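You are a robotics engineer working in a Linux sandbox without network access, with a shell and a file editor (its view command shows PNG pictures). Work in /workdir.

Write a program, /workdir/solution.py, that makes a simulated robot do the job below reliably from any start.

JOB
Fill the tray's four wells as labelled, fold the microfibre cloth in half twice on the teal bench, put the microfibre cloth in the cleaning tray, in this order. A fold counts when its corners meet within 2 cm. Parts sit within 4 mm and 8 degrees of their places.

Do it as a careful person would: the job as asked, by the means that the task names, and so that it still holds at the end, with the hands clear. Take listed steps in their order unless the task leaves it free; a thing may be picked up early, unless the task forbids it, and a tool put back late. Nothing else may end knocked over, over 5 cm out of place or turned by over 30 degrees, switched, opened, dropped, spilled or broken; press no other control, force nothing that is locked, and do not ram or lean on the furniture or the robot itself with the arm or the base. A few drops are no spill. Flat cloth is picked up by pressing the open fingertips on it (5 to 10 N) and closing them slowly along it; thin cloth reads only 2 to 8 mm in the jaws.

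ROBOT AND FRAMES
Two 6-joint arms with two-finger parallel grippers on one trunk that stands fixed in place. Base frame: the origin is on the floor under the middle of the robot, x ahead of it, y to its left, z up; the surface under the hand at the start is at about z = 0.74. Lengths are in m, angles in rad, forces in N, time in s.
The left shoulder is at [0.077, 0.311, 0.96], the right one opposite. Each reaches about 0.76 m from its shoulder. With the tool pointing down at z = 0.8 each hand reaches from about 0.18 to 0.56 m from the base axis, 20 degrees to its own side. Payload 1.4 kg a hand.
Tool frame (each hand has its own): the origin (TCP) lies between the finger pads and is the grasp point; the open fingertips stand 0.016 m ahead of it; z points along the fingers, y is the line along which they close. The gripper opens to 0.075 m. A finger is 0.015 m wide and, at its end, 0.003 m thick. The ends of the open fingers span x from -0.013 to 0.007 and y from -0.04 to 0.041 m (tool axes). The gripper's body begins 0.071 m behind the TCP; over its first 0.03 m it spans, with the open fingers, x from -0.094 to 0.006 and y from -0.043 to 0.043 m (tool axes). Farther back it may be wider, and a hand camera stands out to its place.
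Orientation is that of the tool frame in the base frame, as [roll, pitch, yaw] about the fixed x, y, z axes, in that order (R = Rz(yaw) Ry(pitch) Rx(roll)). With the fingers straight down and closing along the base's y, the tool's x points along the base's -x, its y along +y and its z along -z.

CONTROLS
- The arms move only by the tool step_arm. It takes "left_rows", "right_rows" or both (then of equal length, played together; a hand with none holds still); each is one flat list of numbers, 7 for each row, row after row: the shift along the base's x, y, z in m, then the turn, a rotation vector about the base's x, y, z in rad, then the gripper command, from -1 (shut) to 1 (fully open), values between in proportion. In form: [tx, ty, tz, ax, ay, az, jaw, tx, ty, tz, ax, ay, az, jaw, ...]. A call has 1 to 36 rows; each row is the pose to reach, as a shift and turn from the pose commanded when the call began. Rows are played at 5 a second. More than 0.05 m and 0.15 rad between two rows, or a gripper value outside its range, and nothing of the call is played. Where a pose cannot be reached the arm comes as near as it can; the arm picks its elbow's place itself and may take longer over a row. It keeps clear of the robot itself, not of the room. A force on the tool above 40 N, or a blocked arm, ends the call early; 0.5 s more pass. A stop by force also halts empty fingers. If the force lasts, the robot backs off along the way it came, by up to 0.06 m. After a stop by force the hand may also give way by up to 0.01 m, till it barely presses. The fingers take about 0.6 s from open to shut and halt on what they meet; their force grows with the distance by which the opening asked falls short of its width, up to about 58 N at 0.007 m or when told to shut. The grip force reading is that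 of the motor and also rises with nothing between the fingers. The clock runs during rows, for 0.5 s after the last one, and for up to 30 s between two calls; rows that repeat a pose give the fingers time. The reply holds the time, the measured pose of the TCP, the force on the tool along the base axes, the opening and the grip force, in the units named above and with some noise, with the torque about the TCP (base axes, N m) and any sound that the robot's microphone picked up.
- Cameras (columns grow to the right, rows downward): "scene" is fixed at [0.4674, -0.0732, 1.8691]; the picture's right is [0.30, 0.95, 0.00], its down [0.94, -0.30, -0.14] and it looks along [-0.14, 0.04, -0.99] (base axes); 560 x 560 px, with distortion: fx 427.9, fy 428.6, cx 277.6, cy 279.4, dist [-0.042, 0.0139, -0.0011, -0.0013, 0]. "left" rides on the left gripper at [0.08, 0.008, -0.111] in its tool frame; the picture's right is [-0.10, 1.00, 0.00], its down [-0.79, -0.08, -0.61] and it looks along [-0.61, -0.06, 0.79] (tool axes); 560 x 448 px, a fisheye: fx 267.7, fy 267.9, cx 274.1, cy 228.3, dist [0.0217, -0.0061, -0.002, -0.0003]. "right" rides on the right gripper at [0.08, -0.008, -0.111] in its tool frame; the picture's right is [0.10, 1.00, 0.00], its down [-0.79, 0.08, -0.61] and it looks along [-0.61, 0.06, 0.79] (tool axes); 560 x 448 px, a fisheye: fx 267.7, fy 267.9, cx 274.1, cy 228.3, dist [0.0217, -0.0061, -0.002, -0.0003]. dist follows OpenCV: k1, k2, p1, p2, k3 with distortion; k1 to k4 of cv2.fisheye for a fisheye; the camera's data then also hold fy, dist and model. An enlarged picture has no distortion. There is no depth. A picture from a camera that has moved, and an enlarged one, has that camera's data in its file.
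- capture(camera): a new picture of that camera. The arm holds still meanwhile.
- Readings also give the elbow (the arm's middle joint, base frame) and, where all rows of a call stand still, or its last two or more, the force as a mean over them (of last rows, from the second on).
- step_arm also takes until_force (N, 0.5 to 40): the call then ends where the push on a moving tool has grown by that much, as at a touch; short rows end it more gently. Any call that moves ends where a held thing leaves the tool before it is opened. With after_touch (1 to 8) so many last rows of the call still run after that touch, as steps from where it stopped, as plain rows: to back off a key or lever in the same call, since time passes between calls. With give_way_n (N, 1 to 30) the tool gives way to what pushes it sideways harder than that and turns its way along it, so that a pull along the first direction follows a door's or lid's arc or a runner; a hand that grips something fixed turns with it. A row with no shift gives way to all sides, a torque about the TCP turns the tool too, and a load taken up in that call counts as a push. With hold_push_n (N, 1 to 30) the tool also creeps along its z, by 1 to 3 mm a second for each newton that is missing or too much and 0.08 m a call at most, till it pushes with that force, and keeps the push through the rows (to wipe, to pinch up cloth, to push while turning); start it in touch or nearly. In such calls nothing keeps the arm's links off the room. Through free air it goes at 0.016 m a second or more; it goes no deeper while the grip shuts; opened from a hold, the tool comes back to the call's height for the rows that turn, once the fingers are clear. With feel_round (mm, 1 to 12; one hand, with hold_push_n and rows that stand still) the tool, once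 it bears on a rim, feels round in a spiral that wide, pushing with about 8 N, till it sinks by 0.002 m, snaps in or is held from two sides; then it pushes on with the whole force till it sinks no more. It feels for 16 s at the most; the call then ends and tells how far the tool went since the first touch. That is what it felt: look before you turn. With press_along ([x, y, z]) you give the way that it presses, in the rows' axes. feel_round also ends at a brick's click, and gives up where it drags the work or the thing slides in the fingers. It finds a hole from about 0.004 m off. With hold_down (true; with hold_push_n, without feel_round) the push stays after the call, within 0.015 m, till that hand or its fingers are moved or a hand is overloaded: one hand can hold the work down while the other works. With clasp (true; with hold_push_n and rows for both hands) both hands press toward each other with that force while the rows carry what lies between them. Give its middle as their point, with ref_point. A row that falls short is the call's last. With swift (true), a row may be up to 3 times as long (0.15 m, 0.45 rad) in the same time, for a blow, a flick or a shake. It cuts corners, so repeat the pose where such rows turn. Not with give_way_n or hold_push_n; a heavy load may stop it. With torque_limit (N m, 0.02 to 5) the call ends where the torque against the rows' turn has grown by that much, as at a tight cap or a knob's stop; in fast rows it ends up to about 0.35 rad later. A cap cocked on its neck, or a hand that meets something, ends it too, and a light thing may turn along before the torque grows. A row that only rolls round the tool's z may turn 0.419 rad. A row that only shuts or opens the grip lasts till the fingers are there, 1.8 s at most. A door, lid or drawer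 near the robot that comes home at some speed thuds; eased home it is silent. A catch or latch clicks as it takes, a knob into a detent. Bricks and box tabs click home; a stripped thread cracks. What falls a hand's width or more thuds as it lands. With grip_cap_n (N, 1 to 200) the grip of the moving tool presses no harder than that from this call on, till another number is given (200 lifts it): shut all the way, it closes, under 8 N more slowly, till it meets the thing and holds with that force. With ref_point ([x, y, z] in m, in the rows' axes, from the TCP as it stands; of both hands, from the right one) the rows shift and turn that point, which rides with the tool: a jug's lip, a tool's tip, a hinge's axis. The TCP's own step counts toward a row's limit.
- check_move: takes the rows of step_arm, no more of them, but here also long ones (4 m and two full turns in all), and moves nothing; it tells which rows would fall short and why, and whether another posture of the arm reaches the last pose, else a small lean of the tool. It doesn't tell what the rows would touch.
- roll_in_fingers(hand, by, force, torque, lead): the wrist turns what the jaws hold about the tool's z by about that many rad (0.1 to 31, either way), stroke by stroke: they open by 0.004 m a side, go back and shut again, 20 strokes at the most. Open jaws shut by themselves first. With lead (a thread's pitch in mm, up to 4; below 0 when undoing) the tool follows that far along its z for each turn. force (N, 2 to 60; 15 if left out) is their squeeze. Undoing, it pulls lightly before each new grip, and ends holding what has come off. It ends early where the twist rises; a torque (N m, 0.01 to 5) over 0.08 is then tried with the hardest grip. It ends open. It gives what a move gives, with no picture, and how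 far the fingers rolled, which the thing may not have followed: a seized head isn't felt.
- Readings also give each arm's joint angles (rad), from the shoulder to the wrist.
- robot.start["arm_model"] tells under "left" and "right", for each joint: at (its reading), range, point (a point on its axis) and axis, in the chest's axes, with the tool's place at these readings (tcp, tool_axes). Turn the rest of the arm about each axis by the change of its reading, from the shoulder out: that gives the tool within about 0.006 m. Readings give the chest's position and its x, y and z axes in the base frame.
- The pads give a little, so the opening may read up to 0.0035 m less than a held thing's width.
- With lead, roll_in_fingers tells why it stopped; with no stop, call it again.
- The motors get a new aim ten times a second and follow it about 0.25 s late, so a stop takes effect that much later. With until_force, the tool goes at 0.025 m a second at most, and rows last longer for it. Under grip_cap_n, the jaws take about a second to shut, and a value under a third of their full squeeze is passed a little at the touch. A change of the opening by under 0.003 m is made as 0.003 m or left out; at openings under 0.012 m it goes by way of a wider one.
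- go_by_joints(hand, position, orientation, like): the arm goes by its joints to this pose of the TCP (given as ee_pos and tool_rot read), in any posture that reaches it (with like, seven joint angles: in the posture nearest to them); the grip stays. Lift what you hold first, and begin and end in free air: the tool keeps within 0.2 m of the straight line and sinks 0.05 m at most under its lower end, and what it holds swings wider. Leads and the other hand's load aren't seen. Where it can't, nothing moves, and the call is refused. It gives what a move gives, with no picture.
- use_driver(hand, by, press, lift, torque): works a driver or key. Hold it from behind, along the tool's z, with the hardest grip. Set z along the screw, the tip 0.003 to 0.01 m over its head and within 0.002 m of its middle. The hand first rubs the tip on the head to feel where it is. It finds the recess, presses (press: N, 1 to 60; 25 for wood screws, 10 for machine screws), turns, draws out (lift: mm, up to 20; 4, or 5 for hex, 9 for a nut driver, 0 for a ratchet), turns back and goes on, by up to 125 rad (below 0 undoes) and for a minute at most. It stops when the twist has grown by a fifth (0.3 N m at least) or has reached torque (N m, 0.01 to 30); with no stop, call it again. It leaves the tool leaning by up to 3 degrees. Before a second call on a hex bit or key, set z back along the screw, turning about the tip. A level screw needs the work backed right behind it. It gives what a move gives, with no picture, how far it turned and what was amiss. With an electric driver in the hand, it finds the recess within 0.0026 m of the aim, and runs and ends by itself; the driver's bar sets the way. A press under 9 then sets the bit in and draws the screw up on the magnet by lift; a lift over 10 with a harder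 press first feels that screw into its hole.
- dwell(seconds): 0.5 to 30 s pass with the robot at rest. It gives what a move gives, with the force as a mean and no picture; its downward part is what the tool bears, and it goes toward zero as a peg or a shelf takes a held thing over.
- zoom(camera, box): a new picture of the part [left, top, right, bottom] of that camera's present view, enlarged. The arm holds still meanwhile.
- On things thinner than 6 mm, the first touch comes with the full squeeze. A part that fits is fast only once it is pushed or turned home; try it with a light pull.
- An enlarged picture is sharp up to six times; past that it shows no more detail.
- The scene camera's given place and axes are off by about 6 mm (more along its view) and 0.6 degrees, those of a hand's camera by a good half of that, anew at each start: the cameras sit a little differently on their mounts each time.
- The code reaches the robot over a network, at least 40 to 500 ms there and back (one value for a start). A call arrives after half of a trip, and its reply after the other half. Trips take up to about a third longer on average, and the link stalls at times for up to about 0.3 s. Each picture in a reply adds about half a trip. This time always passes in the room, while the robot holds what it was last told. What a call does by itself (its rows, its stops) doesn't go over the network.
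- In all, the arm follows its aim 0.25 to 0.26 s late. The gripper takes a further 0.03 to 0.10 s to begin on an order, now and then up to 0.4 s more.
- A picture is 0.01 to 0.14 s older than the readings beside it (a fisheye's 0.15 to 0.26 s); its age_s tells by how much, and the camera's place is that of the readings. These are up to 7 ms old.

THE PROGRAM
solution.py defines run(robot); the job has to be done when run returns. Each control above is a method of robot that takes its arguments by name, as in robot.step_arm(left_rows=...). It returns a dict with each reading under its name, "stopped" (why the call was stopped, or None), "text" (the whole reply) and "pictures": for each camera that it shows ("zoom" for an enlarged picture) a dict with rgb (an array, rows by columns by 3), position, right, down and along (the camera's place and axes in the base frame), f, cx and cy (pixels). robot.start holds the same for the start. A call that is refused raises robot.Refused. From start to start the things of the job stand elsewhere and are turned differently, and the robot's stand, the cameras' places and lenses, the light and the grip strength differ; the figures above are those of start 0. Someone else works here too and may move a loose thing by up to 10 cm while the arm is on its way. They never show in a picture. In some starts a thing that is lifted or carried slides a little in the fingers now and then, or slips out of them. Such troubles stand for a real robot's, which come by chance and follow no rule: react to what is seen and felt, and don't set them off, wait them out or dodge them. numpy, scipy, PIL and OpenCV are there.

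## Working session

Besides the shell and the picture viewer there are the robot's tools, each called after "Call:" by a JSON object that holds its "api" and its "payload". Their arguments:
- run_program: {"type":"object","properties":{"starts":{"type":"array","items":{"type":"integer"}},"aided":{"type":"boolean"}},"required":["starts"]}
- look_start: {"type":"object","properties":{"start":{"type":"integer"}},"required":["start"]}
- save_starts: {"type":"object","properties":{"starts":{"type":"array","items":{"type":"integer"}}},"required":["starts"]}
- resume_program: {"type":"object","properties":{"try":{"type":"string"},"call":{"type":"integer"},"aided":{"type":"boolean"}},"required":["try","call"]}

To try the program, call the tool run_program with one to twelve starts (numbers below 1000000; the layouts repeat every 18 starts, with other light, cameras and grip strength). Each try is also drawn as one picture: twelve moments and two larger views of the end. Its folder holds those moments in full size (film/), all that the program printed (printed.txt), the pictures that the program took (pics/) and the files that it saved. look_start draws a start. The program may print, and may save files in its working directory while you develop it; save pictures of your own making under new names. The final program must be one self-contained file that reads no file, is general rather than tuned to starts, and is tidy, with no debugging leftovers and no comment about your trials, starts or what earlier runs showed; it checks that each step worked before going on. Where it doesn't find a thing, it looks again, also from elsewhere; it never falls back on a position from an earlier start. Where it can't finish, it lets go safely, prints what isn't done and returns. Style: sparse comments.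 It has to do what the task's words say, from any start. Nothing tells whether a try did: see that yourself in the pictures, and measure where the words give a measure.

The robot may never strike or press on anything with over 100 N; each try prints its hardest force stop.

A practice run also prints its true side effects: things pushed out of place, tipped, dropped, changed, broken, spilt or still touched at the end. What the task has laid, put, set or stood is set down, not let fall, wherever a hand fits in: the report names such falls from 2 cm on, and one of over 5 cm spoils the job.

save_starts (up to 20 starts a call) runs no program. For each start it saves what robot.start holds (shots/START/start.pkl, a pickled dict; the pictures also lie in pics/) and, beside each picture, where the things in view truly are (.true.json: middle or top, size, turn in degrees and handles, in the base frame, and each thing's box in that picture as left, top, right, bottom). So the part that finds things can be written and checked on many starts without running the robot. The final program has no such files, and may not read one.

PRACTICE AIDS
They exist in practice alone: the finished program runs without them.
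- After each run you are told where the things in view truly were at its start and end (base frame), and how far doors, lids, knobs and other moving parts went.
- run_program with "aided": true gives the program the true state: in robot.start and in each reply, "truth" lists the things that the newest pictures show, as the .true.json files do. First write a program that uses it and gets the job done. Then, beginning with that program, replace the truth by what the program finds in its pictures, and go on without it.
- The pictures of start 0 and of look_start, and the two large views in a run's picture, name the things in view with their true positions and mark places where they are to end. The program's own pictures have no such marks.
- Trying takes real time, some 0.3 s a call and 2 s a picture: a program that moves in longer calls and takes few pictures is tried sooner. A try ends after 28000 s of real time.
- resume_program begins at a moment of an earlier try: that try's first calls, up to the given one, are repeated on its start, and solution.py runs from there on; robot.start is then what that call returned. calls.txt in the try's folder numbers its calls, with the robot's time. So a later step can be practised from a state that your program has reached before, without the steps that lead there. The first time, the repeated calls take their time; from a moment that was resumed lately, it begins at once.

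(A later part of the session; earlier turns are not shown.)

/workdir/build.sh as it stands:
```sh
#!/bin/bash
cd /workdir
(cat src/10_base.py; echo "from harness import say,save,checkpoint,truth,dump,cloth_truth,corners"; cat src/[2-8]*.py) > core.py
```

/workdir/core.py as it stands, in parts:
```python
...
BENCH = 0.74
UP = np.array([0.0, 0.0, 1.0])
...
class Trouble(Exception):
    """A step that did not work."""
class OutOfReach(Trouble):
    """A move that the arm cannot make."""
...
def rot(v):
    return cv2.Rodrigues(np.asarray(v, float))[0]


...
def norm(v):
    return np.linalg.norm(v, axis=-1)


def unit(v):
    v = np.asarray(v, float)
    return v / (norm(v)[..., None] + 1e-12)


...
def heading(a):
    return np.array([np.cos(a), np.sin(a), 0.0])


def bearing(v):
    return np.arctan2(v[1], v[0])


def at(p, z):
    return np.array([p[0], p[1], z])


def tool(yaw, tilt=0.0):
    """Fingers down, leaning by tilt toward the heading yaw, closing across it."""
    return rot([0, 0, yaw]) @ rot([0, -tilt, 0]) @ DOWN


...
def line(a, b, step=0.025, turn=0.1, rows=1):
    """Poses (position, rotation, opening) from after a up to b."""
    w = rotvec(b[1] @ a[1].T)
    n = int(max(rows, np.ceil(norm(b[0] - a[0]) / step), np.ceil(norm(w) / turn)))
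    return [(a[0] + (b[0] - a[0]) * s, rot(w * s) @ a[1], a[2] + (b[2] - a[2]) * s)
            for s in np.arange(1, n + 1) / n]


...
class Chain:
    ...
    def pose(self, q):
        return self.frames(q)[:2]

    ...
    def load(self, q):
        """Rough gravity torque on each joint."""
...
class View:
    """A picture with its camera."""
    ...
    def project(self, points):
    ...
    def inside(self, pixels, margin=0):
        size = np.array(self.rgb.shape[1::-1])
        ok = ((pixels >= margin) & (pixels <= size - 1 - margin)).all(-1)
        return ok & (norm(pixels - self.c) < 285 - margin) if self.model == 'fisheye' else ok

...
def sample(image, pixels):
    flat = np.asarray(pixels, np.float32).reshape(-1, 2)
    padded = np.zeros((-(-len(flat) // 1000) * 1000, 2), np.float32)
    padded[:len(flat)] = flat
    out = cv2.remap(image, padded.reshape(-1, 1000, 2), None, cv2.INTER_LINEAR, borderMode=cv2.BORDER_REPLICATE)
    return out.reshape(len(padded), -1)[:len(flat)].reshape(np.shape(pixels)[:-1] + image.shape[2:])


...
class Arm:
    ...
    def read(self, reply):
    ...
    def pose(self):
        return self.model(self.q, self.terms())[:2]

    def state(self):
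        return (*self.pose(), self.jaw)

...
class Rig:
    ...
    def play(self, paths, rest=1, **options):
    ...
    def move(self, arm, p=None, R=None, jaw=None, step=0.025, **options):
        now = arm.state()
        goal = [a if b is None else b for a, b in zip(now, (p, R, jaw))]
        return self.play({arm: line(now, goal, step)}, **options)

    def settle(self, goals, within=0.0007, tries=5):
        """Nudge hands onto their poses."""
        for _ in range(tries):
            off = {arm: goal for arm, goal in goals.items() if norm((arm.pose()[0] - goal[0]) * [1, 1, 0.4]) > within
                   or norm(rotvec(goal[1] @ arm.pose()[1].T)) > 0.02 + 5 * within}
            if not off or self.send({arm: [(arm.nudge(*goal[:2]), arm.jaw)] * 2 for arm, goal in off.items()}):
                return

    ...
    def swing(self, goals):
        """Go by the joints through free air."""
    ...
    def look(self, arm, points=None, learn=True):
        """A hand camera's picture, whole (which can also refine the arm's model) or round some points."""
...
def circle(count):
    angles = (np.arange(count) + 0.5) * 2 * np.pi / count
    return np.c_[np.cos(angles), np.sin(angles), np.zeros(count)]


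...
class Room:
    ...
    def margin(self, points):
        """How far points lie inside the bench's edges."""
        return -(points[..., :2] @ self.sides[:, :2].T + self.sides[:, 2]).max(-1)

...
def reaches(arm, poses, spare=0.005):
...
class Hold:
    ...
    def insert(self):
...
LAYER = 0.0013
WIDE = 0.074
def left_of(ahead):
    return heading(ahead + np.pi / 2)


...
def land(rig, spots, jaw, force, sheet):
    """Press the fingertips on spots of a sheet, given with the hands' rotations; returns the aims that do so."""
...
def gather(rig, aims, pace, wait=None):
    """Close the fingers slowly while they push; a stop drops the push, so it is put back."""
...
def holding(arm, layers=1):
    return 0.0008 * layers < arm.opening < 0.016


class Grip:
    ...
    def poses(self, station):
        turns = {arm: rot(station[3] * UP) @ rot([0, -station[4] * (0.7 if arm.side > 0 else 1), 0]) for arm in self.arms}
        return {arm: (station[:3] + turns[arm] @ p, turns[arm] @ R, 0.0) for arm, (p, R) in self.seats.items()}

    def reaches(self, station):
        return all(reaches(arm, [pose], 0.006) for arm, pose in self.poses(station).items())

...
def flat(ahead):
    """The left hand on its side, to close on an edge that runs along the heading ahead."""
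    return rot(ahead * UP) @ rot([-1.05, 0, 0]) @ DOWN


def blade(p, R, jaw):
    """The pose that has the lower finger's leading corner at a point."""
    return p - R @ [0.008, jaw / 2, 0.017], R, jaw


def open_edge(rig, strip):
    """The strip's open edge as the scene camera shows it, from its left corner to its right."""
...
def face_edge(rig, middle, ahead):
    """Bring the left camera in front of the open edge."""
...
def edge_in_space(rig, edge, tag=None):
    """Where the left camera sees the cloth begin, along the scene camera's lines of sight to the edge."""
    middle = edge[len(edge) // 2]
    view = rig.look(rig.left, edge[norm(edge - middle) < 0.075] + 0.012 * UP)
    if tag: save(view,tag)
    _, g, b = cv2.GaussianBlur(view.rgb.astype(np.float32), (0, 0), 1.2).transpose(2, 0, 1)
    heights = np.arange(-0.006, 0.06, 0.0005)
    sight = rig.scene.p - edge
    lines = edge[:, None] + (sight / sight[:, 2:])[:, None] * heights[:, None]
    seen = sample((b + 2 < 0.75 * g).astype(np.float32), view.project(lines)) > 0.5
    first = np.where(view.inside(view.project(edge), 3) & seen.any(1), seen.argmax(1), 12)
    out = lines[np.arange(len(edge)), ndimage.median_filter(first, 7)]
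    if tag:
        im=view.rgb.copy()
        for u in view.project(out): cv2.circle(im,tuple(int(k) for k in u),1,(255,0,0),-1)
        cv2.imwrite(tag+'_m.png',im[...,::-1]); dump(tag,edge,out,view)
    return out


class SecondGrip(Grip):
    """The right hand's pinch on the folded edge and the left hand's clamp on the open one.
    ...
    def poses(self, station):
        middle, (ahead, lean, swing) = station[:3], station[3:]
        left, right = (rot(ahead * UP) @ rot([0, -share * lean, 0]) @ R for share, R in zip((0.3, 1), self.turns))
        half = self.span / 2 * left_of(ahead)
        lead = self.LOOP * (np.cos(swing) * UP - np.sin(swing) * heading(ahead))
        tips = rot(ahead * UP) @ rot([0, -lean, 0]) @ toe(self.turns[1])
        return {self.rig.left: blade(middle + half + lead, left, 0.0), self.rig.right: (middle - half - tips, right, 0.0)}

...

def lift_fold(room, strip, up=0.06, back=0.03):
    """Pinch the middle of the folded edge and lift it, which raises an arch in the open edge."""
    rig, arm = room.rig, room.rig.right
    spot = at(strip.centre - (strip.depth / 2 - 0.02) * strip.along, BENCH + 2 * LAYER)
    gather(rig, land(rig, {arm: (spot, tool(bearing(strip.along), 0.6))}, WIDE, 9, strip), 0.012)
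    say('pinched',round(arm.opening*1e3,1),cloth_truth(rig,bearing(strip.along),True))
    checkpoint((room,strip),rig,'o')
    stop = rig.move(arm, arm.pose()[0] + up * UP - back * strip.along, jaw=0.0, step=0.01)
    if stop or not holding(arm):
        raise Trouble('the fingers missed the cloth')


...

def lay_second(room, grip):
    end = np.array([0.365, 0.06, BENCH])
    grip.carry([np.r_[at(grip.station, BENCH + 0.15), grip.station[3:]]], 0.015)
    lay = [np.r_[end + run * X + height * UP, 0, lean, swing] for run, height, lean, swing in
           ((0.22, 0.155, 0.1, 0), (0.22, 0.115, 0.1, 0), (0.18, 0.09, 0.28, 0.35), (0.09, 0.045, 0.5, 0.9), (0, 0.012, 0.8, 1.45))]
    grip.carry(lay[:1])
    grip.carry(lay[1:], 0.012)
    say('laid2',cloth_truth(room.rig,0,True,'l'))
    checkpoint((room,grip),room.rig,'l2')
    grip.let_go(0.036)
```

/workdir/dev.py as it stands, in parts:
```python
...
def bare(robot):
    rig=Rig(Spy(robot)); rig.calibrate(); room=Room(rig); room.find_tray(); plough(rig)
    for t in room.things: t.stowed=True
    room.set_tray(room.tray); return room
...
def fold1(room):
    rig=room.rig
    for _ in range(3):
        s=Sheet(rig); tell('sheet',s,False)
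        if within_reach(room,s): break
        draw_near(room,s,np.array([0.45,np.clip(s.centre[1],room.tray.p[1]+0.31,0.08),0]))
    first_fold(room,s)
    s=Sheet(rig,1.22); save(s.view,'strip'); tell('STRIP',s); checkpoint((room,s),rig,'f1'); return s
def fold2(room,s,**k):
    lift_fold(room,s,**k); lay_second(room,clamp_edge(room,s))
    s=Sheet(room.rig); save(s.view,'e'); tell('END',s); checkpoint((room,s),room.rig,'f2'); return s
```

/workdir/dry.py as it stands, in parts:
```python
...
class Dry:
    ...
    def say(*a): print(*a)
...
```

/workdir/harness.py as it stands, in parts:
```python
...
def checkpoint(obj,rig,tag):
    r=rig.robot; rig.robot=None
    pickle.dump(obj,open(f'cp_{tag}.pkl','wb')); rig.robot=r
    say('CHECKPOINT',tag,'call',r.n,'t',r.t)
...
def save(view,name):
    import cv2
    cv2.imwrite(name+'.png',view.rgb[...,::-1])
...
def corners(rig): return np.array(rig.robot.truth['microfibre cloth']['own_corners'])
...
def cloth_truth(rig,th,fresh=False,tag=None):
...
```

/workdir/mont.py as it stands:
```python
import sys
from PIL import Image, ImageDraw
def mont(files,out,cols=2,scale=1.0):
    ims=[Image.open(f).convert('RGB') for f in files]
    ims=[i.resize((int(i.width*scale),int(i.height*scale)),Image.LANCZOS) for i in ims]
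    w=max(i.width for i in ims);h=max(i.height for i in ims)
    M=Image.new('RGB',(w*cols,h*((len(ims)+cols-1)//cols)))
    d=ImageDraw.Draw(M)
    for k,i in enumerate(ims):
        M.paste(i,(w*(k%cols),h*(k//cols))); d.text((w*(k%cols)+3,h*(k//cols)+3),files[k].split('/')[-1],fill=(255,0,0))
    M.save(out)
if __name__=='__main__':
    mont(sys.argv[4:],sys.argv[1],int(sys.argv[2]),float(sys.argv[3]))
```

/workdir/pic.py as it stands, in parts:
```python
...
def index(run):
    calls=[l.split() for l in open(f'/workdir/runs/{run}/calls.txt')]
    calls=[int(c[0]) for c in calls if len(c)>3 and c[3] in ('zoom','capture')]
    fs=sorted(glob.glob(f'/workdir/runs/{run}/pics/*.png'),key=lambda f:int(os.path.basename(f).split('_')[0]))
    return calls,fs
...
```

View /workdir/tmp/m.png

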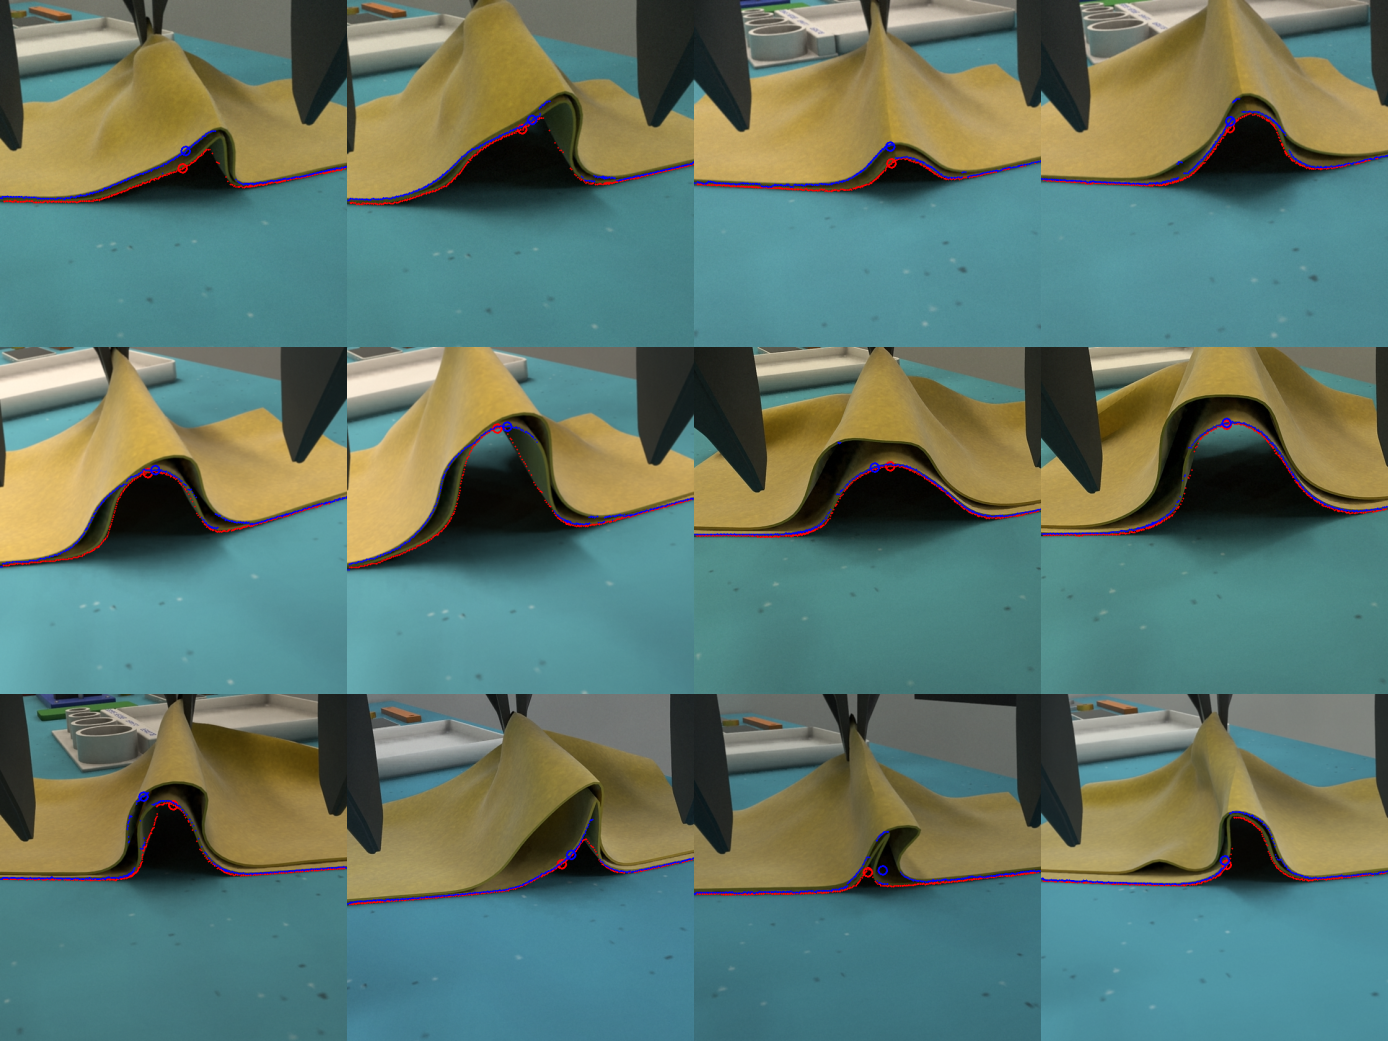

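```bash
cd /workdir; python - <<'E'
s=open('src/70_fold.py').read()
a=s.index('    _, g, b = cv2.GaussianBlur(view.rgb.astype'); b=s.index('    if tag:\n        im=')
s=s[:a]+'''    _, g, b = cv2.GaussianBlur(view.rgb.astype(np.float32), (0, 0), 1.2).transpose(2, 0, 1)
    mask = (b + 2 < 0.75 * g) & (g > 0.13 * np.percentile(g, 75))
    heights = np.arange(-0.006, 0.07, 0.0005)
    sight = rig.scene.p - edge
    lines = edge[:, None] + (sight / sight[:, 2:])[:, None] * heights[:, None]
    seen = ndimage.binary_opening(sample(mask.astype(np.float32), view.project(lines)) > 0.5, np.ones((1, 2)))
    first = np.where(view.inside(view.project(edge), 3) & seen.any(1), seen.argmax(1), 12)
    out = ndimage.gaussian_filter1d(lines[np.arange(len(edge)), ndimage.median_filter(first, 7)], 3, axis=0, mode='nearest')
'''+s[b:]
a=s.index('def lift_fold'); b=s.index('def lay_second')
s=s[:a]+'''def pinch_fold(room, strip):
    """Pinch the middle of the folded edge."""
    rig, arm = room.rig, room.rig.right
    spot = at(strip.centre - (strip.depth / 2 - 0.02) * strip.along, BENCH + 2 * LAYER)
    gather(rig, land(rig, {arm: (spot, tool(bearing(strip.along), 0.6))}, WIDE, 9, strip), 0.012)
    say('pinched',round(arm.opening*1e3,1),cloth_truth(rig,bearing(strip.along),True))
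    checkpoint((room,strip),rig,'o')


def raise_arch(room, strip):
    """Lift the pinch until the open edge arches at its middle; returns the middle and the edge's heading."""
    rig, arm = room.rig, room.rig.right
    p, R = arm.pose()
    face_edge(rig, strip.centre + strip.depth / 2 * strip.along, bearing(-strip.across))
    for height in (0.05, 0.06, 0.07, 0.08, 0.09):
        if rig.move(arm, p + height * UP, R, 0.0, step=0.008) or not holding(arm, 3):
            raise Trouble('the fingers missed the cloth')
        edge = edge_in_space(rig, open_edge(rig, strip), 'arch')
        run = np.r_[0, np.cumsum(norm(np.diff(edge, axis=0)))]
        way = unit(at(edge[-1] - edge[0], 0))
        middle, beyond = (edge[np.searchsorted(run, run[-1] / 2 + more)] for more in (0, 0.012))
        if beyond[2] < middle[2]:
            middle = beyond - 0.012 * way
        over = np.abs((edge - middle) @ way - 0.008) < 0.011
        say('arch',height,'length',int(run[-1]*1e3),'sep',int(norm(edge[-1]-edge[0])*1e3),'middle',np.round((middle-(edge[0]+edge[-1])/2)@way*1e3,1),int((middle[2]-BENCH)*1e3),'clear',int((edge[over,2].min()-BENCH)*1e3),cloth_truth(rig,bearing(way))[:20])
        if edge[over, 2].min() > BENCH + 0.014:
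            return middle, bearing(way)
    raise Trouble('the open edge does not rise')


def clamp_edge(room, strip, middle, ahead):
    rig, arm = room.rig, room.rig.left
    spot = at(middle, BENCH + 0.0055)
    turn = ahead
    while not reaches(arm, [blade(spot + z * UP + out * left_of(turn), flat(turn), WIDE) for z in (0, 0.06) for out in (0.04, -0.02)], 0.003):
        turn += 0.03
        if turn > ahead + 0.9:
            raise OutOfReach('the left hand cannot reach the open edge')
    R, into = flat(turn), -left_of(turn)
    say('ahead %.0f turn %.0f'%(np.degrees(ahead),np.degrees(turn)))
    Z=lambda t: save(rig.look(arm,spot+0.025*UP+np.array([0.05*heading(ahead),-0.05*heading(ahead),0.04*UP])),'z'+t)
    rig.swing({arm: blade(spot - 0.035 * into + 0.05 * UP, R, WIDE)})
    rig.move(arm, *blade(spot - 0.025 * into + 0.004 * UP, R, WIDE), step=0.015)
    rig.settle({arm: blade(spot - 0.015 * into, R, WIDE)}, 0.001, 3)
    rig.move(arm, *blade(spot + 0.016 * into, R, WIDE), step=0.006)
    say('in',np.round((arm.pose()[0]-blade(spot + 0.016 * into, R, WIDE)[0])@rot(ahead*UP)*1e3,1)); Z('1')
    top = middle + 0.016 * into
    rig.move(arm, *blade(top, R, WIDE), step=0.006); Z('2')
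    for _ in range(3):
        jaw = arm.opening
        if not rig.play({arm: [blade(top, R, jaw * max(0, 1 - k / 8)) for k in range(1, 11)]}, free=False):
            break
    say('open',*[np.round(a.opening*1e3,1) for a in rig.arms]); Z('3')
    def measure(tag):
        edge = open_edge(rig, strip); C=corners(rig); way=unit(edge[-1]-edge[0])
        tip = arm.pose()[0] + arm.pose()[1] @ [0.008, 0, 0.001]
        say(tag,int((tip[2]-BENCH)*1e3),'true',np.round((C[[3,0,2,1]]-tip)@way*1e3),'seen',np.round((edge[[0,-1]]-tip)@way*1e3,1),'out',np.round((edge[[0,-1]]-tip)@np.cross(UP,way)*1e3),cloth_truth(rig,ahead)[:20])
    measure('level0')
    rig.move(arm, *blade(at(top, max(top[2] + 0.015, BENCH + 0.065)), R, 0.0), step=0.008)
    measure('level1')
    grip = SecondGrip(rig, ahead, strip.depth - 0.039)
    rig.play({a: line(a.state(), pose, 0.01, rows=6) for a, pose in grip.poses(grip.station).items()})
    measure('level2')
    checkpoint((room,strip,grip),rig,'g2')
    return grip


'''+s[b:]
open('src/70_fold.py','w').write(s)
s=open('dev.py').read()
s=s.replace("lift_fold(room,s,**k); lay_second(room,clamp_edge(room,s))","pinch_fold(room,s); lay_second(room,clamp_edge(room,s,*raise_arch(room,s)))")
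open('dev.py','w').write(s)
E
./build.sh; cat > solution.py <<'E'
import sys; sys.path.insert(0,'/workdir')
from dev import *
@guarded
def run(robot):
    room,strip=load(robot,'148','o')
    core.raise_arch=None
    p,R=room.rig.right.pose(); room.rig.move(room.rig.right,p+0.06*UP,R,0.0)
    ahead=bearing(-strip.across)
    face_edge(room.rig, strip.centre + strip.depth / 2 * strip.along, ahead)
    core.open_edge=lambda *a: np.array([[0.3,0.1,0.74],[0.6,0.05,0.74]])
    lay_second(room,clamp_edge(room,strip,strip.centre+(strip.depth/2-0.0)*strip.along+0.03*UP,ahead))
import core
E
for r in 307 310 318 324; do echo == $r; python dry.py 148_start$r zoom -2 2>&1 | tail -4 | cut -c1-150; done
```

```text
== 307
level0 37 true [-146. -146. -146. -146.] seen [-178.5  125.6] out [-70. -70.] max  0 pairs  0  0 a
level1 73 true [-147. -147. -147. -147.] seen [-180.3  123.9] out [-71. -71.] max  0 pairs  0  0 a
level2 103 true [-138. -138. -138. -138.] seen [-170.8  133.3] out [-58. -58.] max  0 pairs  0  0 a
laid2 max  0 pairs  0  0 along [0 0 0 0] across [0 0 0 0] up [1 1 1 1] mid [330  80]
== 310
level0 38 true [-151. -151. -151. -151.] seen [-183.4  120.7] out [-75. -75.] max  0 pairs  0  0 a
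level1 73 true [-152. -152. -152. -152.] seen [-184.7  119.5] out [-75. -75.] max  0 pairs  0  0 a
level2 101 true [-143. -143. -143. -143.] seen [-176.2  127.9] out [-62. -62.] max  0 pairs  0  0 a
laid2 max  0 pairs  0  0 along [0 0 0 0] across [0 0 0 0] up [1 1 1 1] mid [330  80]
== 318
level0 36 true [-153. -153. -153. -153.] seen [-185.8  118.3] out [-41. -41.] max  0 pairs  0  0 a
level1 74 true [-155. -155. -155. -155.] seen [-187.6  116.6] out [-40. -40.] max  0 pairs  0  0 a
level2 104 true [-147. -147. -147. -147.] seen [-180.   124.2] out [-25. -25.] max  0 pairs  0  0 a
laid2 max  0 pairs  0  0 along [0 0 0 0] across [0 0 0 0] up [1 1 1 1] mid [330  80]
== 324
level0 37 true [-153. -153. -153. -153.] seen [-186.3  117.8] out [-42. -42.] max  0 pairs  0  0 a
level1 73 true [-155. -155. -155. -155.] seen [-187.7  116.5] out [-39. -39.] max  0 pairs  0  0 a
level2 103 true [-142. -142. -142. -142.] seen [-174.5  129.7] out [-27. -27.] max  0 pairs  0  0 a
laid2 max  0 pairs  0  0 along [0 0 0 0] across [0 0 0 0] up [1 1 1 1] mid [330  80]
```

```bash
cd /workdir; cat > solution.py <<'E'
import sys; sys.path.insert(0,'/workdir')
from dev import *
@guarded
def run(robot):
    room=bare(robot); fold2(room,fold1(room))
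E
grep -B3 -A2 "other ar" runs/148_start324/dev.txt | cut -c1-260; grep -E "step_arm" runs/148_start319/dev.txt | cut -c1-200; python mont.py tmp/m.png 2 0.7 runs/148_start317/strip.png runs/148_start324/strip.png
```

```text
pinched 3.0 2.9
CHECKPOINT h1 call 60 t 103.6
laid1 max 320 pairs  4  3 along [ 0  0 -1  0] across [ 161 -158 -160  156] up [1 1 3 3] mid [501 129]
   [65 step_arm t=119.7] ['left hand out of reach, approached as far as the arm can: row 1 (row 1: the arm would meet the other arm; short by 0.004 m and 0.0 rad)']
STRIP [467.  45.] [140. 317.  70.  45.] True max 318 pairs  3  2 along [ 0  1  0 -1] across [ 160 -158 -159  157] up [1 1 3 3] mid [492 111]
CHECKPOINT f1 call 71 t 135.6
   [38 step_arm t=49.9] ['stopped in row 6 (left hand): the force on the tool passed its limit at 40 N (the readings are from after the stop); the commanded pose is now the measured one']
   [42 step_arm t=63.9] ['heard: thud, thud, thud']
```

View /workdir/tmp/m.png

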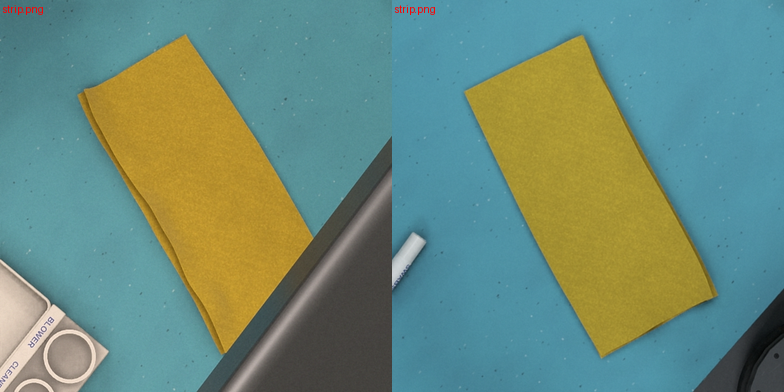

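```bash
cd /workdir; python - <<'E'
import sys,pickle,glob; sys.path.insert(0,'/workdir')
from core import *
ims=[]
for s in (11,4,8,10,2):
    st=pickle.load(open('shots/%d/start.pkl'%s,'rb')); v=View(st['pictures']['scene']); ims.append(v.rgb[80:480,80:480]); print(s,v.p)
room,strip=pickle.load(open('runs/148_start317/cp_o.pkl','rb')); v=room.rig.scene; print(v.p); im=v.rgb.copy()
for x in (0.5,0.55,0.6,0.65,0.7):
  for y in (-0.1,0,0.1,0.2): cv2.circle(im,tuple(int(k) for k in v.project(np.array([x,y,BENCH]))),1,(255,0,0),-1)
ims.append(im[80:480,80:480])
cv2.imwrite('tmp/m.png',np.vstack([np.hstack(ims[:3]),np.hstack(ims[3:])])[...,::-1])
for r in sorted(glob.glob('runs/14[78]*/cp_h1.pkl')):
    room,_=pickle.load(open(r,'rb')); print(r[5:17],np.round(room.tray.p[:2],2),np.round(room.rig.scene.p,2),[round(float(x),2) for y in (-0.05,0.1) for x in [np.arange(0.4,1.0,0.005)[(room.margin(np.c_[np.arange(0.4,1.0,0.005),np.full(120,y),np.full(120,BENCH)])>0)].max()]])
E
```

```text
11 [0.2325 0.151  2.1914]
4 [ 0.3523 -0.2291  1.7757]
8 [ 0.3744 -0.2204  1.7884]
10 [ 0.3871 -0.2056  1.7637]
2 [ 0.3266 -0.128   1.8035]
[ 0.4496 -0.1736  2.163 ]
147_start307 [ 0.45 -0.27] [0.78 0.04 1.77] [0.93, 0.94]
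147_start308 [ 0.35 -0.32] [ 0.39 -0.2   1.78] [0.85, 0.85]
147_start310 [ 0.35 -0.22] [ 0.66 -0.24  2.08] [0.82, 0.85]
147_start312 [ 0.5  -0.32] [ 0.67 -0.12  1.84] [1.0, 1.0]
147_start313 [ 0.45 -0.27] [ 0.58 -0.03  1.82] [0.91, 0.95]
147_start317 [ 0.35 -0.21] [ 0.45 -0.17  2.16] [0.59, 0.59]
147_start318 [ 0.5  -0.32] [0.62 0.19 1.86] [1.0, 1.0]
147_start319 [ 0.45 -0.27] [0.6  0.14 1.81] [0.95, 0.95]
148_start307 [ 0.45 -0.27] [0.78 0.04 1.77] [0.93, 0.94]
148_start310 [ 0.35 -0.22] [ 0.65 -0.24  2.08] [0.82, 0.85]
148_start317 [ 0.35 -0.21] [ 0.45 -0.17  2.16] [0.59, 0.59]
148_start318 [ 0.5  -0.32] [0.62 0.19 1.86] [1.0, 1.0]
148_start319 [ 0.45 -0.27] [0.6  0.14 1.81] [0.95, 0.95]
148_start320 [ 0.45 -0.36] [ 0.69 -0.    1.83] [0.95, 0.95]
148_start321 [ 0.45 -0.37] [ 0.16 -0.12  2.18] [0.95, 0.95]
148_start324 [ 0.45 -0.37] [0.37 0.12 1.89] [0.95, 0.95]
```

View /workdir/tmp/m.png

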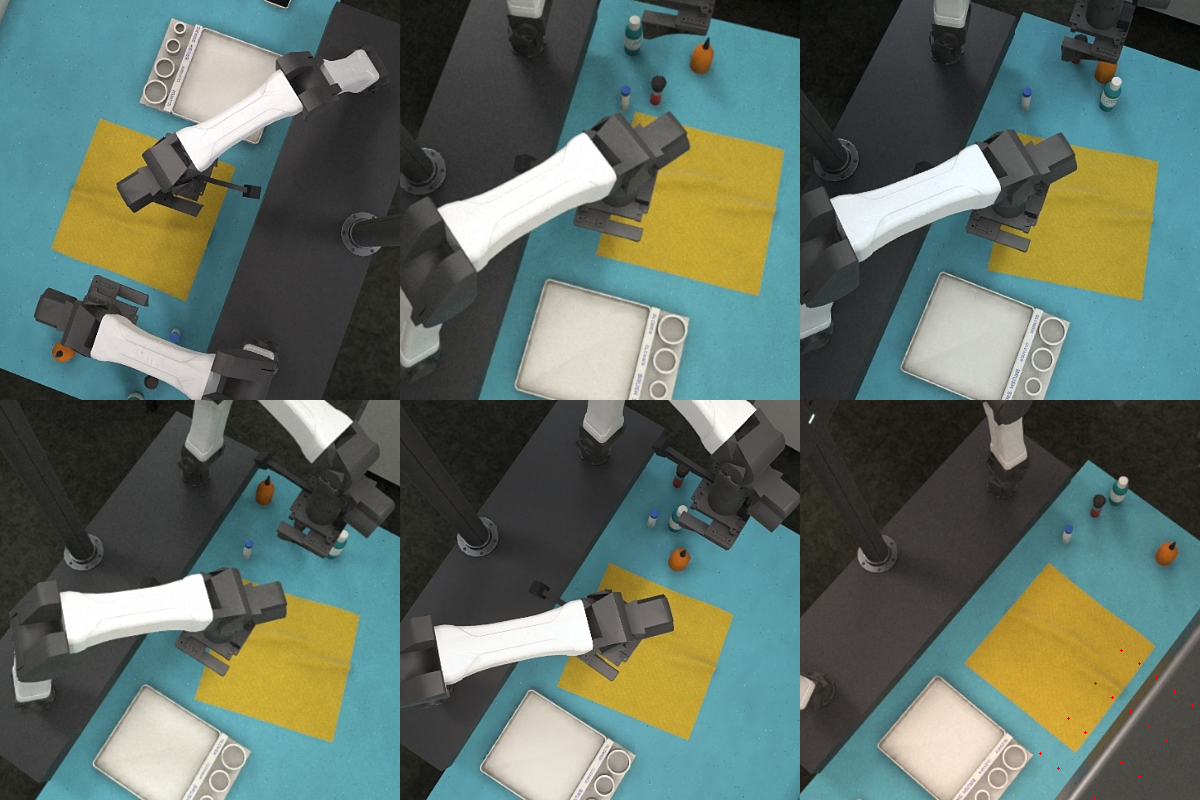

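Call:
{"api": "run_program", "payload": {"starts": [307,310,318,319,320,321,324,326,332,334], "aided": true}}

```text
start 307: the program ran to its end; ended at 254 s after 128 calls; force stops 0; side effects: ct blower on the floor; ct bottle on the floor; ct brush on the floor; ct blower was dropped, not set down; ct bottle was dropped, not set down; picture: runs/149_start307/film.png
truly, at the start (base frame, m): air blower middle [0.397, 0.367, 0.792], turned -165.0 degrees; screen cleaner middle [0.509, 0.387, 0.794], turned -177.0 degrees; dust brush middle [0.598, 0.407, 0.781], turned 33.0 degrees; swab tube middle [0.481, 0.241, 0.779], turned -53.0 degrees; microfibre cloth middle [0.521, 0.056, 0.742], its own corners [[0.339, 0.185, 0.741], [0.389, -0.124, 0.741], [0.703, -0.069, 0.741], [0.652, 0.231, 0.741]], 99% lying open; teal bench top [0.598, -0.275, 0.74], turned -90.0 degrees; tray top [0.413, -0.265, 0.744], turned -90.0 degrees; cleaning tray middle [0.45, -0.265, 0.754], turned -90.0 degrees
truly, at the end (base frame, m): swab tube middle [0.644, 0.334, 0.749], turned -179.0 degrees; microfibre cloth middle [0.399, 0.068, 0.748], its own corners [[0.435, 0.165, 0.743], [0.477, 0.145, 0.741], [0.477, 0.146, 0.743], [0.436, 0.152, 0.741]], 25% lying open; teal bench top [0.598, -0.275, 0.74], turned -90.0 degrees; tray top [0.413, -0.265, 0.744], turned -90.0 degrees; bridge bar middle [0.314, -0.665, 0.745], turned -90.0 degrees; thumb nut middle [0.37, -0.665, 0.747], turned 0.0 degrees; white phone middle [0.383, -0.54, 0.745], turned -90.0 degrees; thumb nut middle [0.428, -0.665, 0.747], turned 0.0 degrees; pressure plate middle [0.383, -0.79, 0.748], turned -90.0 degrees

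start 310: the program ran to its end; ended at 262 s after 109 calls; force stops 0; side effects: none; picture: runs/149_start310/film.png
truly, at the start (base frame, m): air blower middle [0.396, 0.413, 0.792], turned -144.0 degrees; screen cleaner middle [0.246, 0.412, 0.794], turned 70.0 degrees; dust brush middle [0.322, 0.306, 0.781], turned 153.0 degrees; swab tube middle [0.263, 0.275, 0.779], turned -58.0 degrees; microfibre cloth middle [0.447, 0.114, 0.742], its own corners [[0.288, 0.27, 0.741], [0.288, -0.043, 0.741], [0.607, -0.039, 0.741], [0.604, 0.266, 0.741]], 98% lying open; teal bench top [0.498, -0.225, 0.74], turned -90.0 degrees; tray top [0.313, -0.215, 0.744], turned -90.0 degrees; cleaning tray middle [0.35, -0.215, 0.754], turned -90.0 degrees
truly, at the end (base frame, m): air blower middle [0.391, 0.508, 0.792], turned -148.0 degrees; screen cleaner middle [0.246, 0.412, 0.794], turned 70.0 degrees; dust brush middle [0.366, 0.476, 0.753], turned 83.0 degrees; swab tube middle [0.263, 0.275, 0.779], turned -58.0 degrees; microfibre cloth middle [0.409, 0.065, 0.746], its own corners [[0.475, 0.147, 0.741], [0.479, 0.149, 0.742], [0.478, 0.147, 0.744], [0.46, 0.142, 0.741]], 24% lying open; teal bench top [0.498, -0.225, 0.74], turned -90.0 degrees; tray top [0.313, -0.215, 0.744], turned -90.0 degrees; bridge bar middle [0.214, -0.615, 0.745], turned -90.0 degrees; thumb nut middle [0.27, -0.615, 0.747], turned 0.0 degrees; white phone middle [0.283, -0.49, 0.745], turned -90.0 degrees; thumb nut middle [0.328, -0.615, 0.747], turned 0.0 degrees; pressure plate middle [0.283, -0.74, 0.748], turned -90.0 degrees; green pad middle [0.423, -0.45, 0.744], turned 0.0 degrees; red pad middle [0.423, -0.78, 0.744], turned 0.0 degrees

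start 318: the program ran to its end; ended at 259 s after 134 calls; force stops 0; side effects: ct swabs on the floor; ct bottle on the floor; ct brush on the floor; picture: runs/149_start318/film.png
truly, at the start (base frame, m): air blower middle [0.65, 0.352, 0.792], turned -174.0 degrees; screen cleaner middle [0.367, 0.382, 0.794], turned -34.0 degrees; dust brush middle [0.416, 0.292, 0.781], turned 70.0 degrees; swab tube middle [0.402, 0.221, 0.779], turned -109.0 degrees; microfibre cloth middle [0.565, 0.003, 0.742], its own corners [[0.384, 0.132, 0.741], [0.432, -0.176, 0.741], [0.746, -0.123, 0.741], [0.696, 0.178, 0.741]], 99% lying open; teal bench top [0.648, -0.325, 0.74], turned -90.0 degrees; tray top [0.463, -0.315, 0.744], turned -90.0 degrees; cleaning tray middle [0.5, -0.315, 0.754], turned -90.0 degrees
truly, at the end (base frame, m): air blower middle [0.65, 0.352, 0.792], turned -174.0 degrees; screen cleaner middle [0.386, 0.696, 0.018], turned -5.0 degrees; swab tube middle [0.1, 0.282, 0.009], turned -32.0 degrees; microfibre cloth middle [0.398, 0.07, 0.748], its own corners [[0.468, 0.131, 0.741], [0.435, 0.15, 0.741], [0.447, 0.174, 0.741], [0.443, 0.133, 0.741]], 25% lying open; teal bench top [0.648, -0.325, 0.74], turned -90.0 degrees; tray top [0.463, -0.315, 0.744], turned -90.0 degrees; bridge bar middle [0.364, -0.715, 0.745], turned -90.0 degrees; white phone middle [0.433, -0.59, 0.745], turned -90.0 degrees; thumb nut middle [0.42, -0.715, 0.747], turned 0.0 degrees

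start 319: the program ran to its end; ended at 223 s after 114 calls; force stops 0; side effects: ct blower on the floor; picture: runs/149_start319/film.png
truly, at the start (base frame, m): air blower middle [0.428, 0.336, 0.792], turned -25.0 degrees; screen cleaner middle [0.496, 0.273, 0.794], turned 86.0 degrees; dust brush middle [0.635, 0.372, 0.781], turned 60.0 degrees; swab tube middle [0.427, 0.242, 0.779], turned -82.0 degrees; microfibre cloth middle [0.448, 0.062, 0.742], its own corners [[0.271, 0.198, 0.741], [0.309, -0.113, 0.741], [0.625, -0.07, 0.741], [0.585, 0.232, 0.741]], 99% lying open; teal bench top [0.598, -0.275, 0.74], turned -90.0 degrees; tray top [0.413, -0.265, 0.744], turned -90.0 degrees; cleaning tray middle [0.45, -0.265, 0.754], turned -90.0 degrees
truly, at the end (base frame, m): air blower middle [0.303, 1.302, 0.021], turned -11.0 degrees; screen cleaner middle [0.555, 0.462, 0.757], turned -57.0 degrees; dust brush middle [0.635, 0.372, 0.781], turned 60.0 degrees; swab tube middle [0.378, 0.299, 0.749], turned -40.0 degrees; microfibre cloth middle [0.391, 0.077, 0.747], its own corners [[0.429, 0.176, 0.742], [0.464, 0.155, 0.741], [0.459, 0.158, 0.742], [0.424, 0.168, 0.741]], 26% lying open; teal bench top [0.598, -0.275, 0.74], turned -90.0 degrees; tray top [0.413, -0.265, 0.744], turned -90.0 degrees; bridge bar middle [0.314, -0.665, 0.745], turned -90.0 degrees; thumb nut middle [0.37, -0.665, 0.747], turned 0.0 degrees; white phone middle [0.383, -0.54, 0.745], turned -90.0 degrees; thumb nut middle [0.428, -0.665, 0.747], turned 0.0 degrees; pressure plate middle [0.383, -0.79, 0.748], turned -90.0 degrees

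start 320: the program ran to its end; ended at 246 s after 112 calls; force stops 0; side effects: ct blower on the floor; ct swabs on the floor; ct bottle on the floor; ct brush on the floor; ct bottle was dropped, not set down; ct blower was dropped, not set down; picture: runs/149_start320/film.png
truly, at the start (base frame, m): air blower middle [0.584, 0.35, 0.792], turned -96.0 degrees; screen cleaner middle [0.354, 0.275, 0.794], turned -32.0 degrees; dust brush middle [0.619, 0.184, 0.781], turned 59.0 degrees; swab tube middle [0.491, 0.25, 0.779], turned -61.0 degrees; microfibre cloth middle [0.489, -0.041, 0.742], its own corners [[0.31, 0.091, 0.741], [0.353, -0.218, 0.741], [0.668, -0.17, 0.741], [0.623, 0.131, 0.741]], 99% lying open; teal bench top [0.598, -0.375, 0.74], turned -90.0 degrees; tray top [0.413, -0.365, 0.744], turned -90.0 degrees; cleaning tray middle [0.45, -0.365, 0.754], turned -90.0 degrees
truly, at the end (base frame, m): screen cleaner middle [0.331, 0.747, 0.018], turned 3.0 degrees; microfibre cloth middle [0.407, 0.071, 0.744], its own corners [[0.468, 0.16, 0.741], [0.475, 0.156, 0.741], [0.476, 0.156, 0.745], [0.449, 0.16, 0.741]], 27% lying open; teal bench top [0.598, -0.375, 0.74], turned -90.0 degrees; tray top [0.413, -0.365, 0.744], turned -90.0 degrees; white phone middle [0.383, -0.64, 0.745], turned -90.0 degrees; bridge bar middle [0.314, -0.765, 0.745], turned -90.0 degrees; thumb nut middle [0.37, -0.765, 0.747], turned 0.0 degrees; thumb nut middle [0.428, -0.765, 0.747], turned 0.0 degrees

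start 321: the program ran to its end; ended at 303 s after 128 calls; force stops 1, the hardest at 40 N; side effects: ct bottle on the floor; ct brush on the floor; picture: runs/149_start321/film.png
truly, at the start (base frame, m): air blower middle [0.669, 0.266, 0.792], turned -78.0 degrees; screen cleaner middle [0.451, 0.274, 0.794], turned 174.0 degrees; dust brush middle [0.303, 0.259, 0.781], turned 77.0 degrees; swab tube middle [0.464, 0.15, 0.779], turned -97.0 degrees; microfibre cloth middle [0.502, -0.039, 0.742], its own corners [[0.316, 0.084, 0.741], [0.375, -0.223, 0.741], [0.688, -0.159, 0.741], [0.627, 0.14, 0.741]], 99% lying open; teal bench top [0.598, -0.375, 0.74], turned -90.0 degrees; tray top [0.413, -0.365, 0.744], turned -90.0 degrees; cleaning tray middle [0.45, -0.365, 0.754], turned -90.0 degrees
truly, at the end (base frame, m): air blower middle [0.669, 0.266, 0.792], turned -78.0 degrees; swab tube middle [0.401, 0.188, 0.749], turned 173.0 degrees; microfibre cloth middle [0.395, 0.071, 0.745], its own corners [[0.46, 0.158, 0.741], [0.456, 0.159, 0.742], [0.46, 0.157, 0.743], [0.436, 0.156, 0.741]], 24% lying open; teal bench top [0.598, -0.375, 0.74], turned -90.0 degrees; tray top [0.413, -0.365, 0.744], turned -90.0 degrees; white phone middle [0.383, -0.64, 0.745], turned -90.0 degrees; bridge bar middle [0.314, -0.765, 0.745], turned -90.0 degrees; thumb nut middle [0.37, -0.765, 0.747], turned 0.0 degrees; thumb nut middle [0.428, -0.765, 0.747], turned 0.0 degrees

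start 324: the program ran to its end; ended at 216 s after 115 calls; force stops 0; side effects: ct blower on the floor; ct bottle on the floor; ct bottle was dropped, not set down; ct blower was dropped, not set down; picture: runs/149_start324/film.png
truly, at the start (base frame, m): air blower middle [0.46, 0.302, 0.792], turned -76.0 degrees; screen cleaner middle [0.413, 0.219, 0.794], turned 173.0 degrees; dust brush middle [0.685, 0.184, 0.781], turned -142.0 degrees; swab tube middle [0.502, 0.137, 0.779], turned -75.0 degrees; microfibre cloth middle [0.491, -0.045, 0.742], its own corners [[0.299, 0.068, 0.741], [0.374, -0.235, 0.741], [0.683, -0.155, 0.741], [0.607, 0.14, 0.741]], 99% lying open; teal bench top [0.598, -0.375, 0.74], turned -90.0 degrees; tray top [0.413, -0.365, 0.744], turned -90.0 degrees; cleaning tray middle [0.45, -0.365, 0.754], turned -90.0 degrees
truly, at the end (base frame, m): air blower middle [0.404, 0.912, 0.021], turned 178.0 degrees; screen cleaner middle [0.398, 0.697, 0.018], turned -177.0 degrees; dust brush middle [0.685, 0.184, 0.781], turned -142.0 degrees; swab tube middle [0.574, 0.298, 0.749], turned 174.0 degrees; microfibre cloth middle [0.404, 0.069, 0.747], its own corners [[0.468, 0.156, 0.742], [0.468, 0.154, 0.745], [0.454, 0.153, 0.746], [0.464, 0.145, 0.741]], 24% lying open; teal bench top [0.598, -0.375, 0.74], turned -90.0 degrees; tray top [0.413, -0.365, 0.744], turned -90.0 degrees; white phone middle [0.383, -0.64, 0.745], turned -90.0 degrees; bridge bar middle [0.314, -0.765, 0.745], turned -90.0 degrees; thumb nut middle [0.37, -0.765, 0.747], turned 0.0 degrees; thumb nut middle [0.428, -0.765, 0.747], turned 0.0 degrees

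start 326: the program ran to its end; ended at 42 s after 35 calls; force stops 0; side effects: none; picture: runs/149_start326/film.png
truly, at the start (base frame, m): air blower middle [0.344, 0.215, 0.792], turned -28.0 degrees; screen cleaner middle [0.293, 0.291, 0.794], turned 150.0 degrees; dust brush middle [0.243, 0.389, 0.781], turned -7.0 degrees; swab tube middle [0.242, 0.263, 0.779], turned -93.0 degrees; microfibre cloth middle [0.389, 0.001, 0.742], its own corners [[0.207, 0.129, 0.741], [0.257, -0.179, 0.741], [0.571, -0.124, 0.741], [0.519, 0.177, 0.741]], 99% lying open; teal bench top [0.498, -0.325, 0.74], turned -90.0 degrees; tray top [0.313, -0.315, 0.744], turned -90.0 degrees; cleaning tray middle [0.35, -0.315, 0.754], turned -90.0 degrees
truly, at the end (base frame, m): air blower middle [0.344, 0.215, 0.792], turned -28.0 degrees; screen cleaner middle [0.293, 0.291, 0.794], turned 150.0 degrees; dust brush middle [0.243, 0.389, 0.781], turned -7.0 degrees; swab tube middle [0.242, 0.263, 0.779], turned -93.0 degrees; microfibre cloth middle [0.389, 0.001, 0.742], its own corners [[0.207, 0.129, 0.741], [0.257, -0.179, 0.741], [0.571, -0.124, 0.741], [0.519, 0.177, 0.741]], 99% lying open; teal bench top [0.498, -0.325, 0.74], turned -90.0 degrees; tray top [0.313, -0.315, 0.744], turned -90.0 degrees; white phone middle [0.283, -0.59, 0.745], turned -90.0 degrees; bridge bar middle [0.214, -0.715, 0.745], turned -90.0 degrees; thumb nut middle [0.27, -0.715, 0.747], turned 0.0 degrees; thumb nut middle [0.328, -0.715, 0.747], turned 0.0 degrees; green pad middle [0.423, -0.55, 0.744], turned 0.0 degrees; pressure plate middle [0.283, -0.84, 0.748], turned -90.0 degrees; cleaning tray middle [0.35, -0.315, 0.754], turned -90.0 degrees

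start 332: the program ran to its end; ended at 242 s after 106 calls; force stops 0; side effects: ct bottle on the floor; picture: runs/149_start332/film.png
truly, at the start (base frame, m): air blower middle [0.382, 0.44, 0.792], turned 157.0 degrees; screen cleaner middle [0.41, 0.37, 0.794], turned 46.0 degrees; dust brush middle [0.308, 0.456, 0.781], turned 148.0 degrees; swab tube middle [0.241, 0.297, 0.779], turned -90.0 degrees; microfibre cloth middle [0.428, 0.105, 0.742], its own corners [[0.246, 0.233, 0.741], [0.296, -0.075, 0.741], [0.61, -0.02, 0.741], [0.558, 0.281, 0.741]], 99% lying open; teal bench top [0.498, -0.225, 0.74], turned -90.0 degrees; tray top [0.313, -0.215, 0.744], turned -90.0 degrees; cleaning tray middle [0.35, -0.215, 0.754], turned -90.0 degrees
truly, at the end (base frame, m): air blower middle [0.374, 0.494, 0.792], turned -130.0 degrees; dust brush middle [0.308, 0.456, 0.781], turned 148.0 degrees; swab tube middle [0.241, 0.297, 0.779], turned -90.0 degrees; microfibre cloth middle [0.401, 0.075, 0.747], its own corners [[0.462, 0.162, 0.742], [0.46, 0.162, 0.744], [0.458, 0.166, 0.746], [0.454, 0.151, 0.741]], 24% lying open; teal bench top [0.498, -0.225, 0.74], turned -90.0 degrees; tray top [0.313, -0.215, 0.744], turned -90.0 degrees; bridge bar middle [0.214, -0.615, 0.745], turned -90.0 degrees; thumb nut middle [0.27, -0.615, 0.747], turned 0.0 degrees; white phone middle [0.283, -0.49, 0.745], turned -90.0 degrees; thumb nut middle [0.328, -0.615, 0.747], turned 0.0 degrees; pressure plate middle [0.283, -0.74, 0.748], turned -90.0 degrees; green pad middle [0.423, -0.45, 0.744], turned 0.0 degrees; red pad middle [0.423, -0.78, 0.744], turned 0.0 degrees

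start 334: the program ran to its end; ended at 169 s after 82 calls; force stops 0; side effects: ct bottle on the floor; picture: runs/149_start334/film.png
truly, at the start (base frame, m): air blower middle [0.205, 0.399, 0.792], turned -126.0 degrees; screen cleaner middle [0.426, 0.351, 0.794], turned -79.0 degrees; dust brush middle [0.328, 0.337, 0.781], turned 8.0 degrees; swab tube middle [0.248, 0.232, 0.779], turned -112.0 degrees; microfibre cloth middle [0.441, 0.057, 0.742], its own corners [[0.249, 0.17, 0.741], [0.324, -0.133, 0.741], [0.633, -0.053, 0.741], [0.557, 0.242, 0.741]], 99% lying open; teal bench top [0.498, -0.275, 0.74], turned -90.0 degrees; tray top [0.313, -0.265, 0.744], turned -90.0 degrees; cleaning tray middle [0.35, -0.265, 0.754], turned -90.0 degrees
truly, at the end (base frame, m): air blower middle [0.205, 0.399, 0.792], turned -126.0 degrees; screen cleaner middle [0.439, 1.03, 0.018], turned -2.0 degrees; dust brush middle [0.366, 0.412, 0.753], turned -33.0 degrees; swab tube middle [0.248, 0.232, 0.779], turned -112.0 degrees; microfibre cloth middle [0.462, 0.074, 0.743], its own corners [[0.34, 0.197, 0.741], [0.634, 0.08, 0.741], [0.638, 0.082, 0.743], [0.341, 0.195, 0.743]], 47% lying open; teal bench top [0.498, -0.275, 0.74], turned -90.0 degrees; tray top [0.313, -0.265, 0.744], turned -90.0 degrees; cleaning tray middle [0.35, -0.265, 0.754], turned -90.0 degrees
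```

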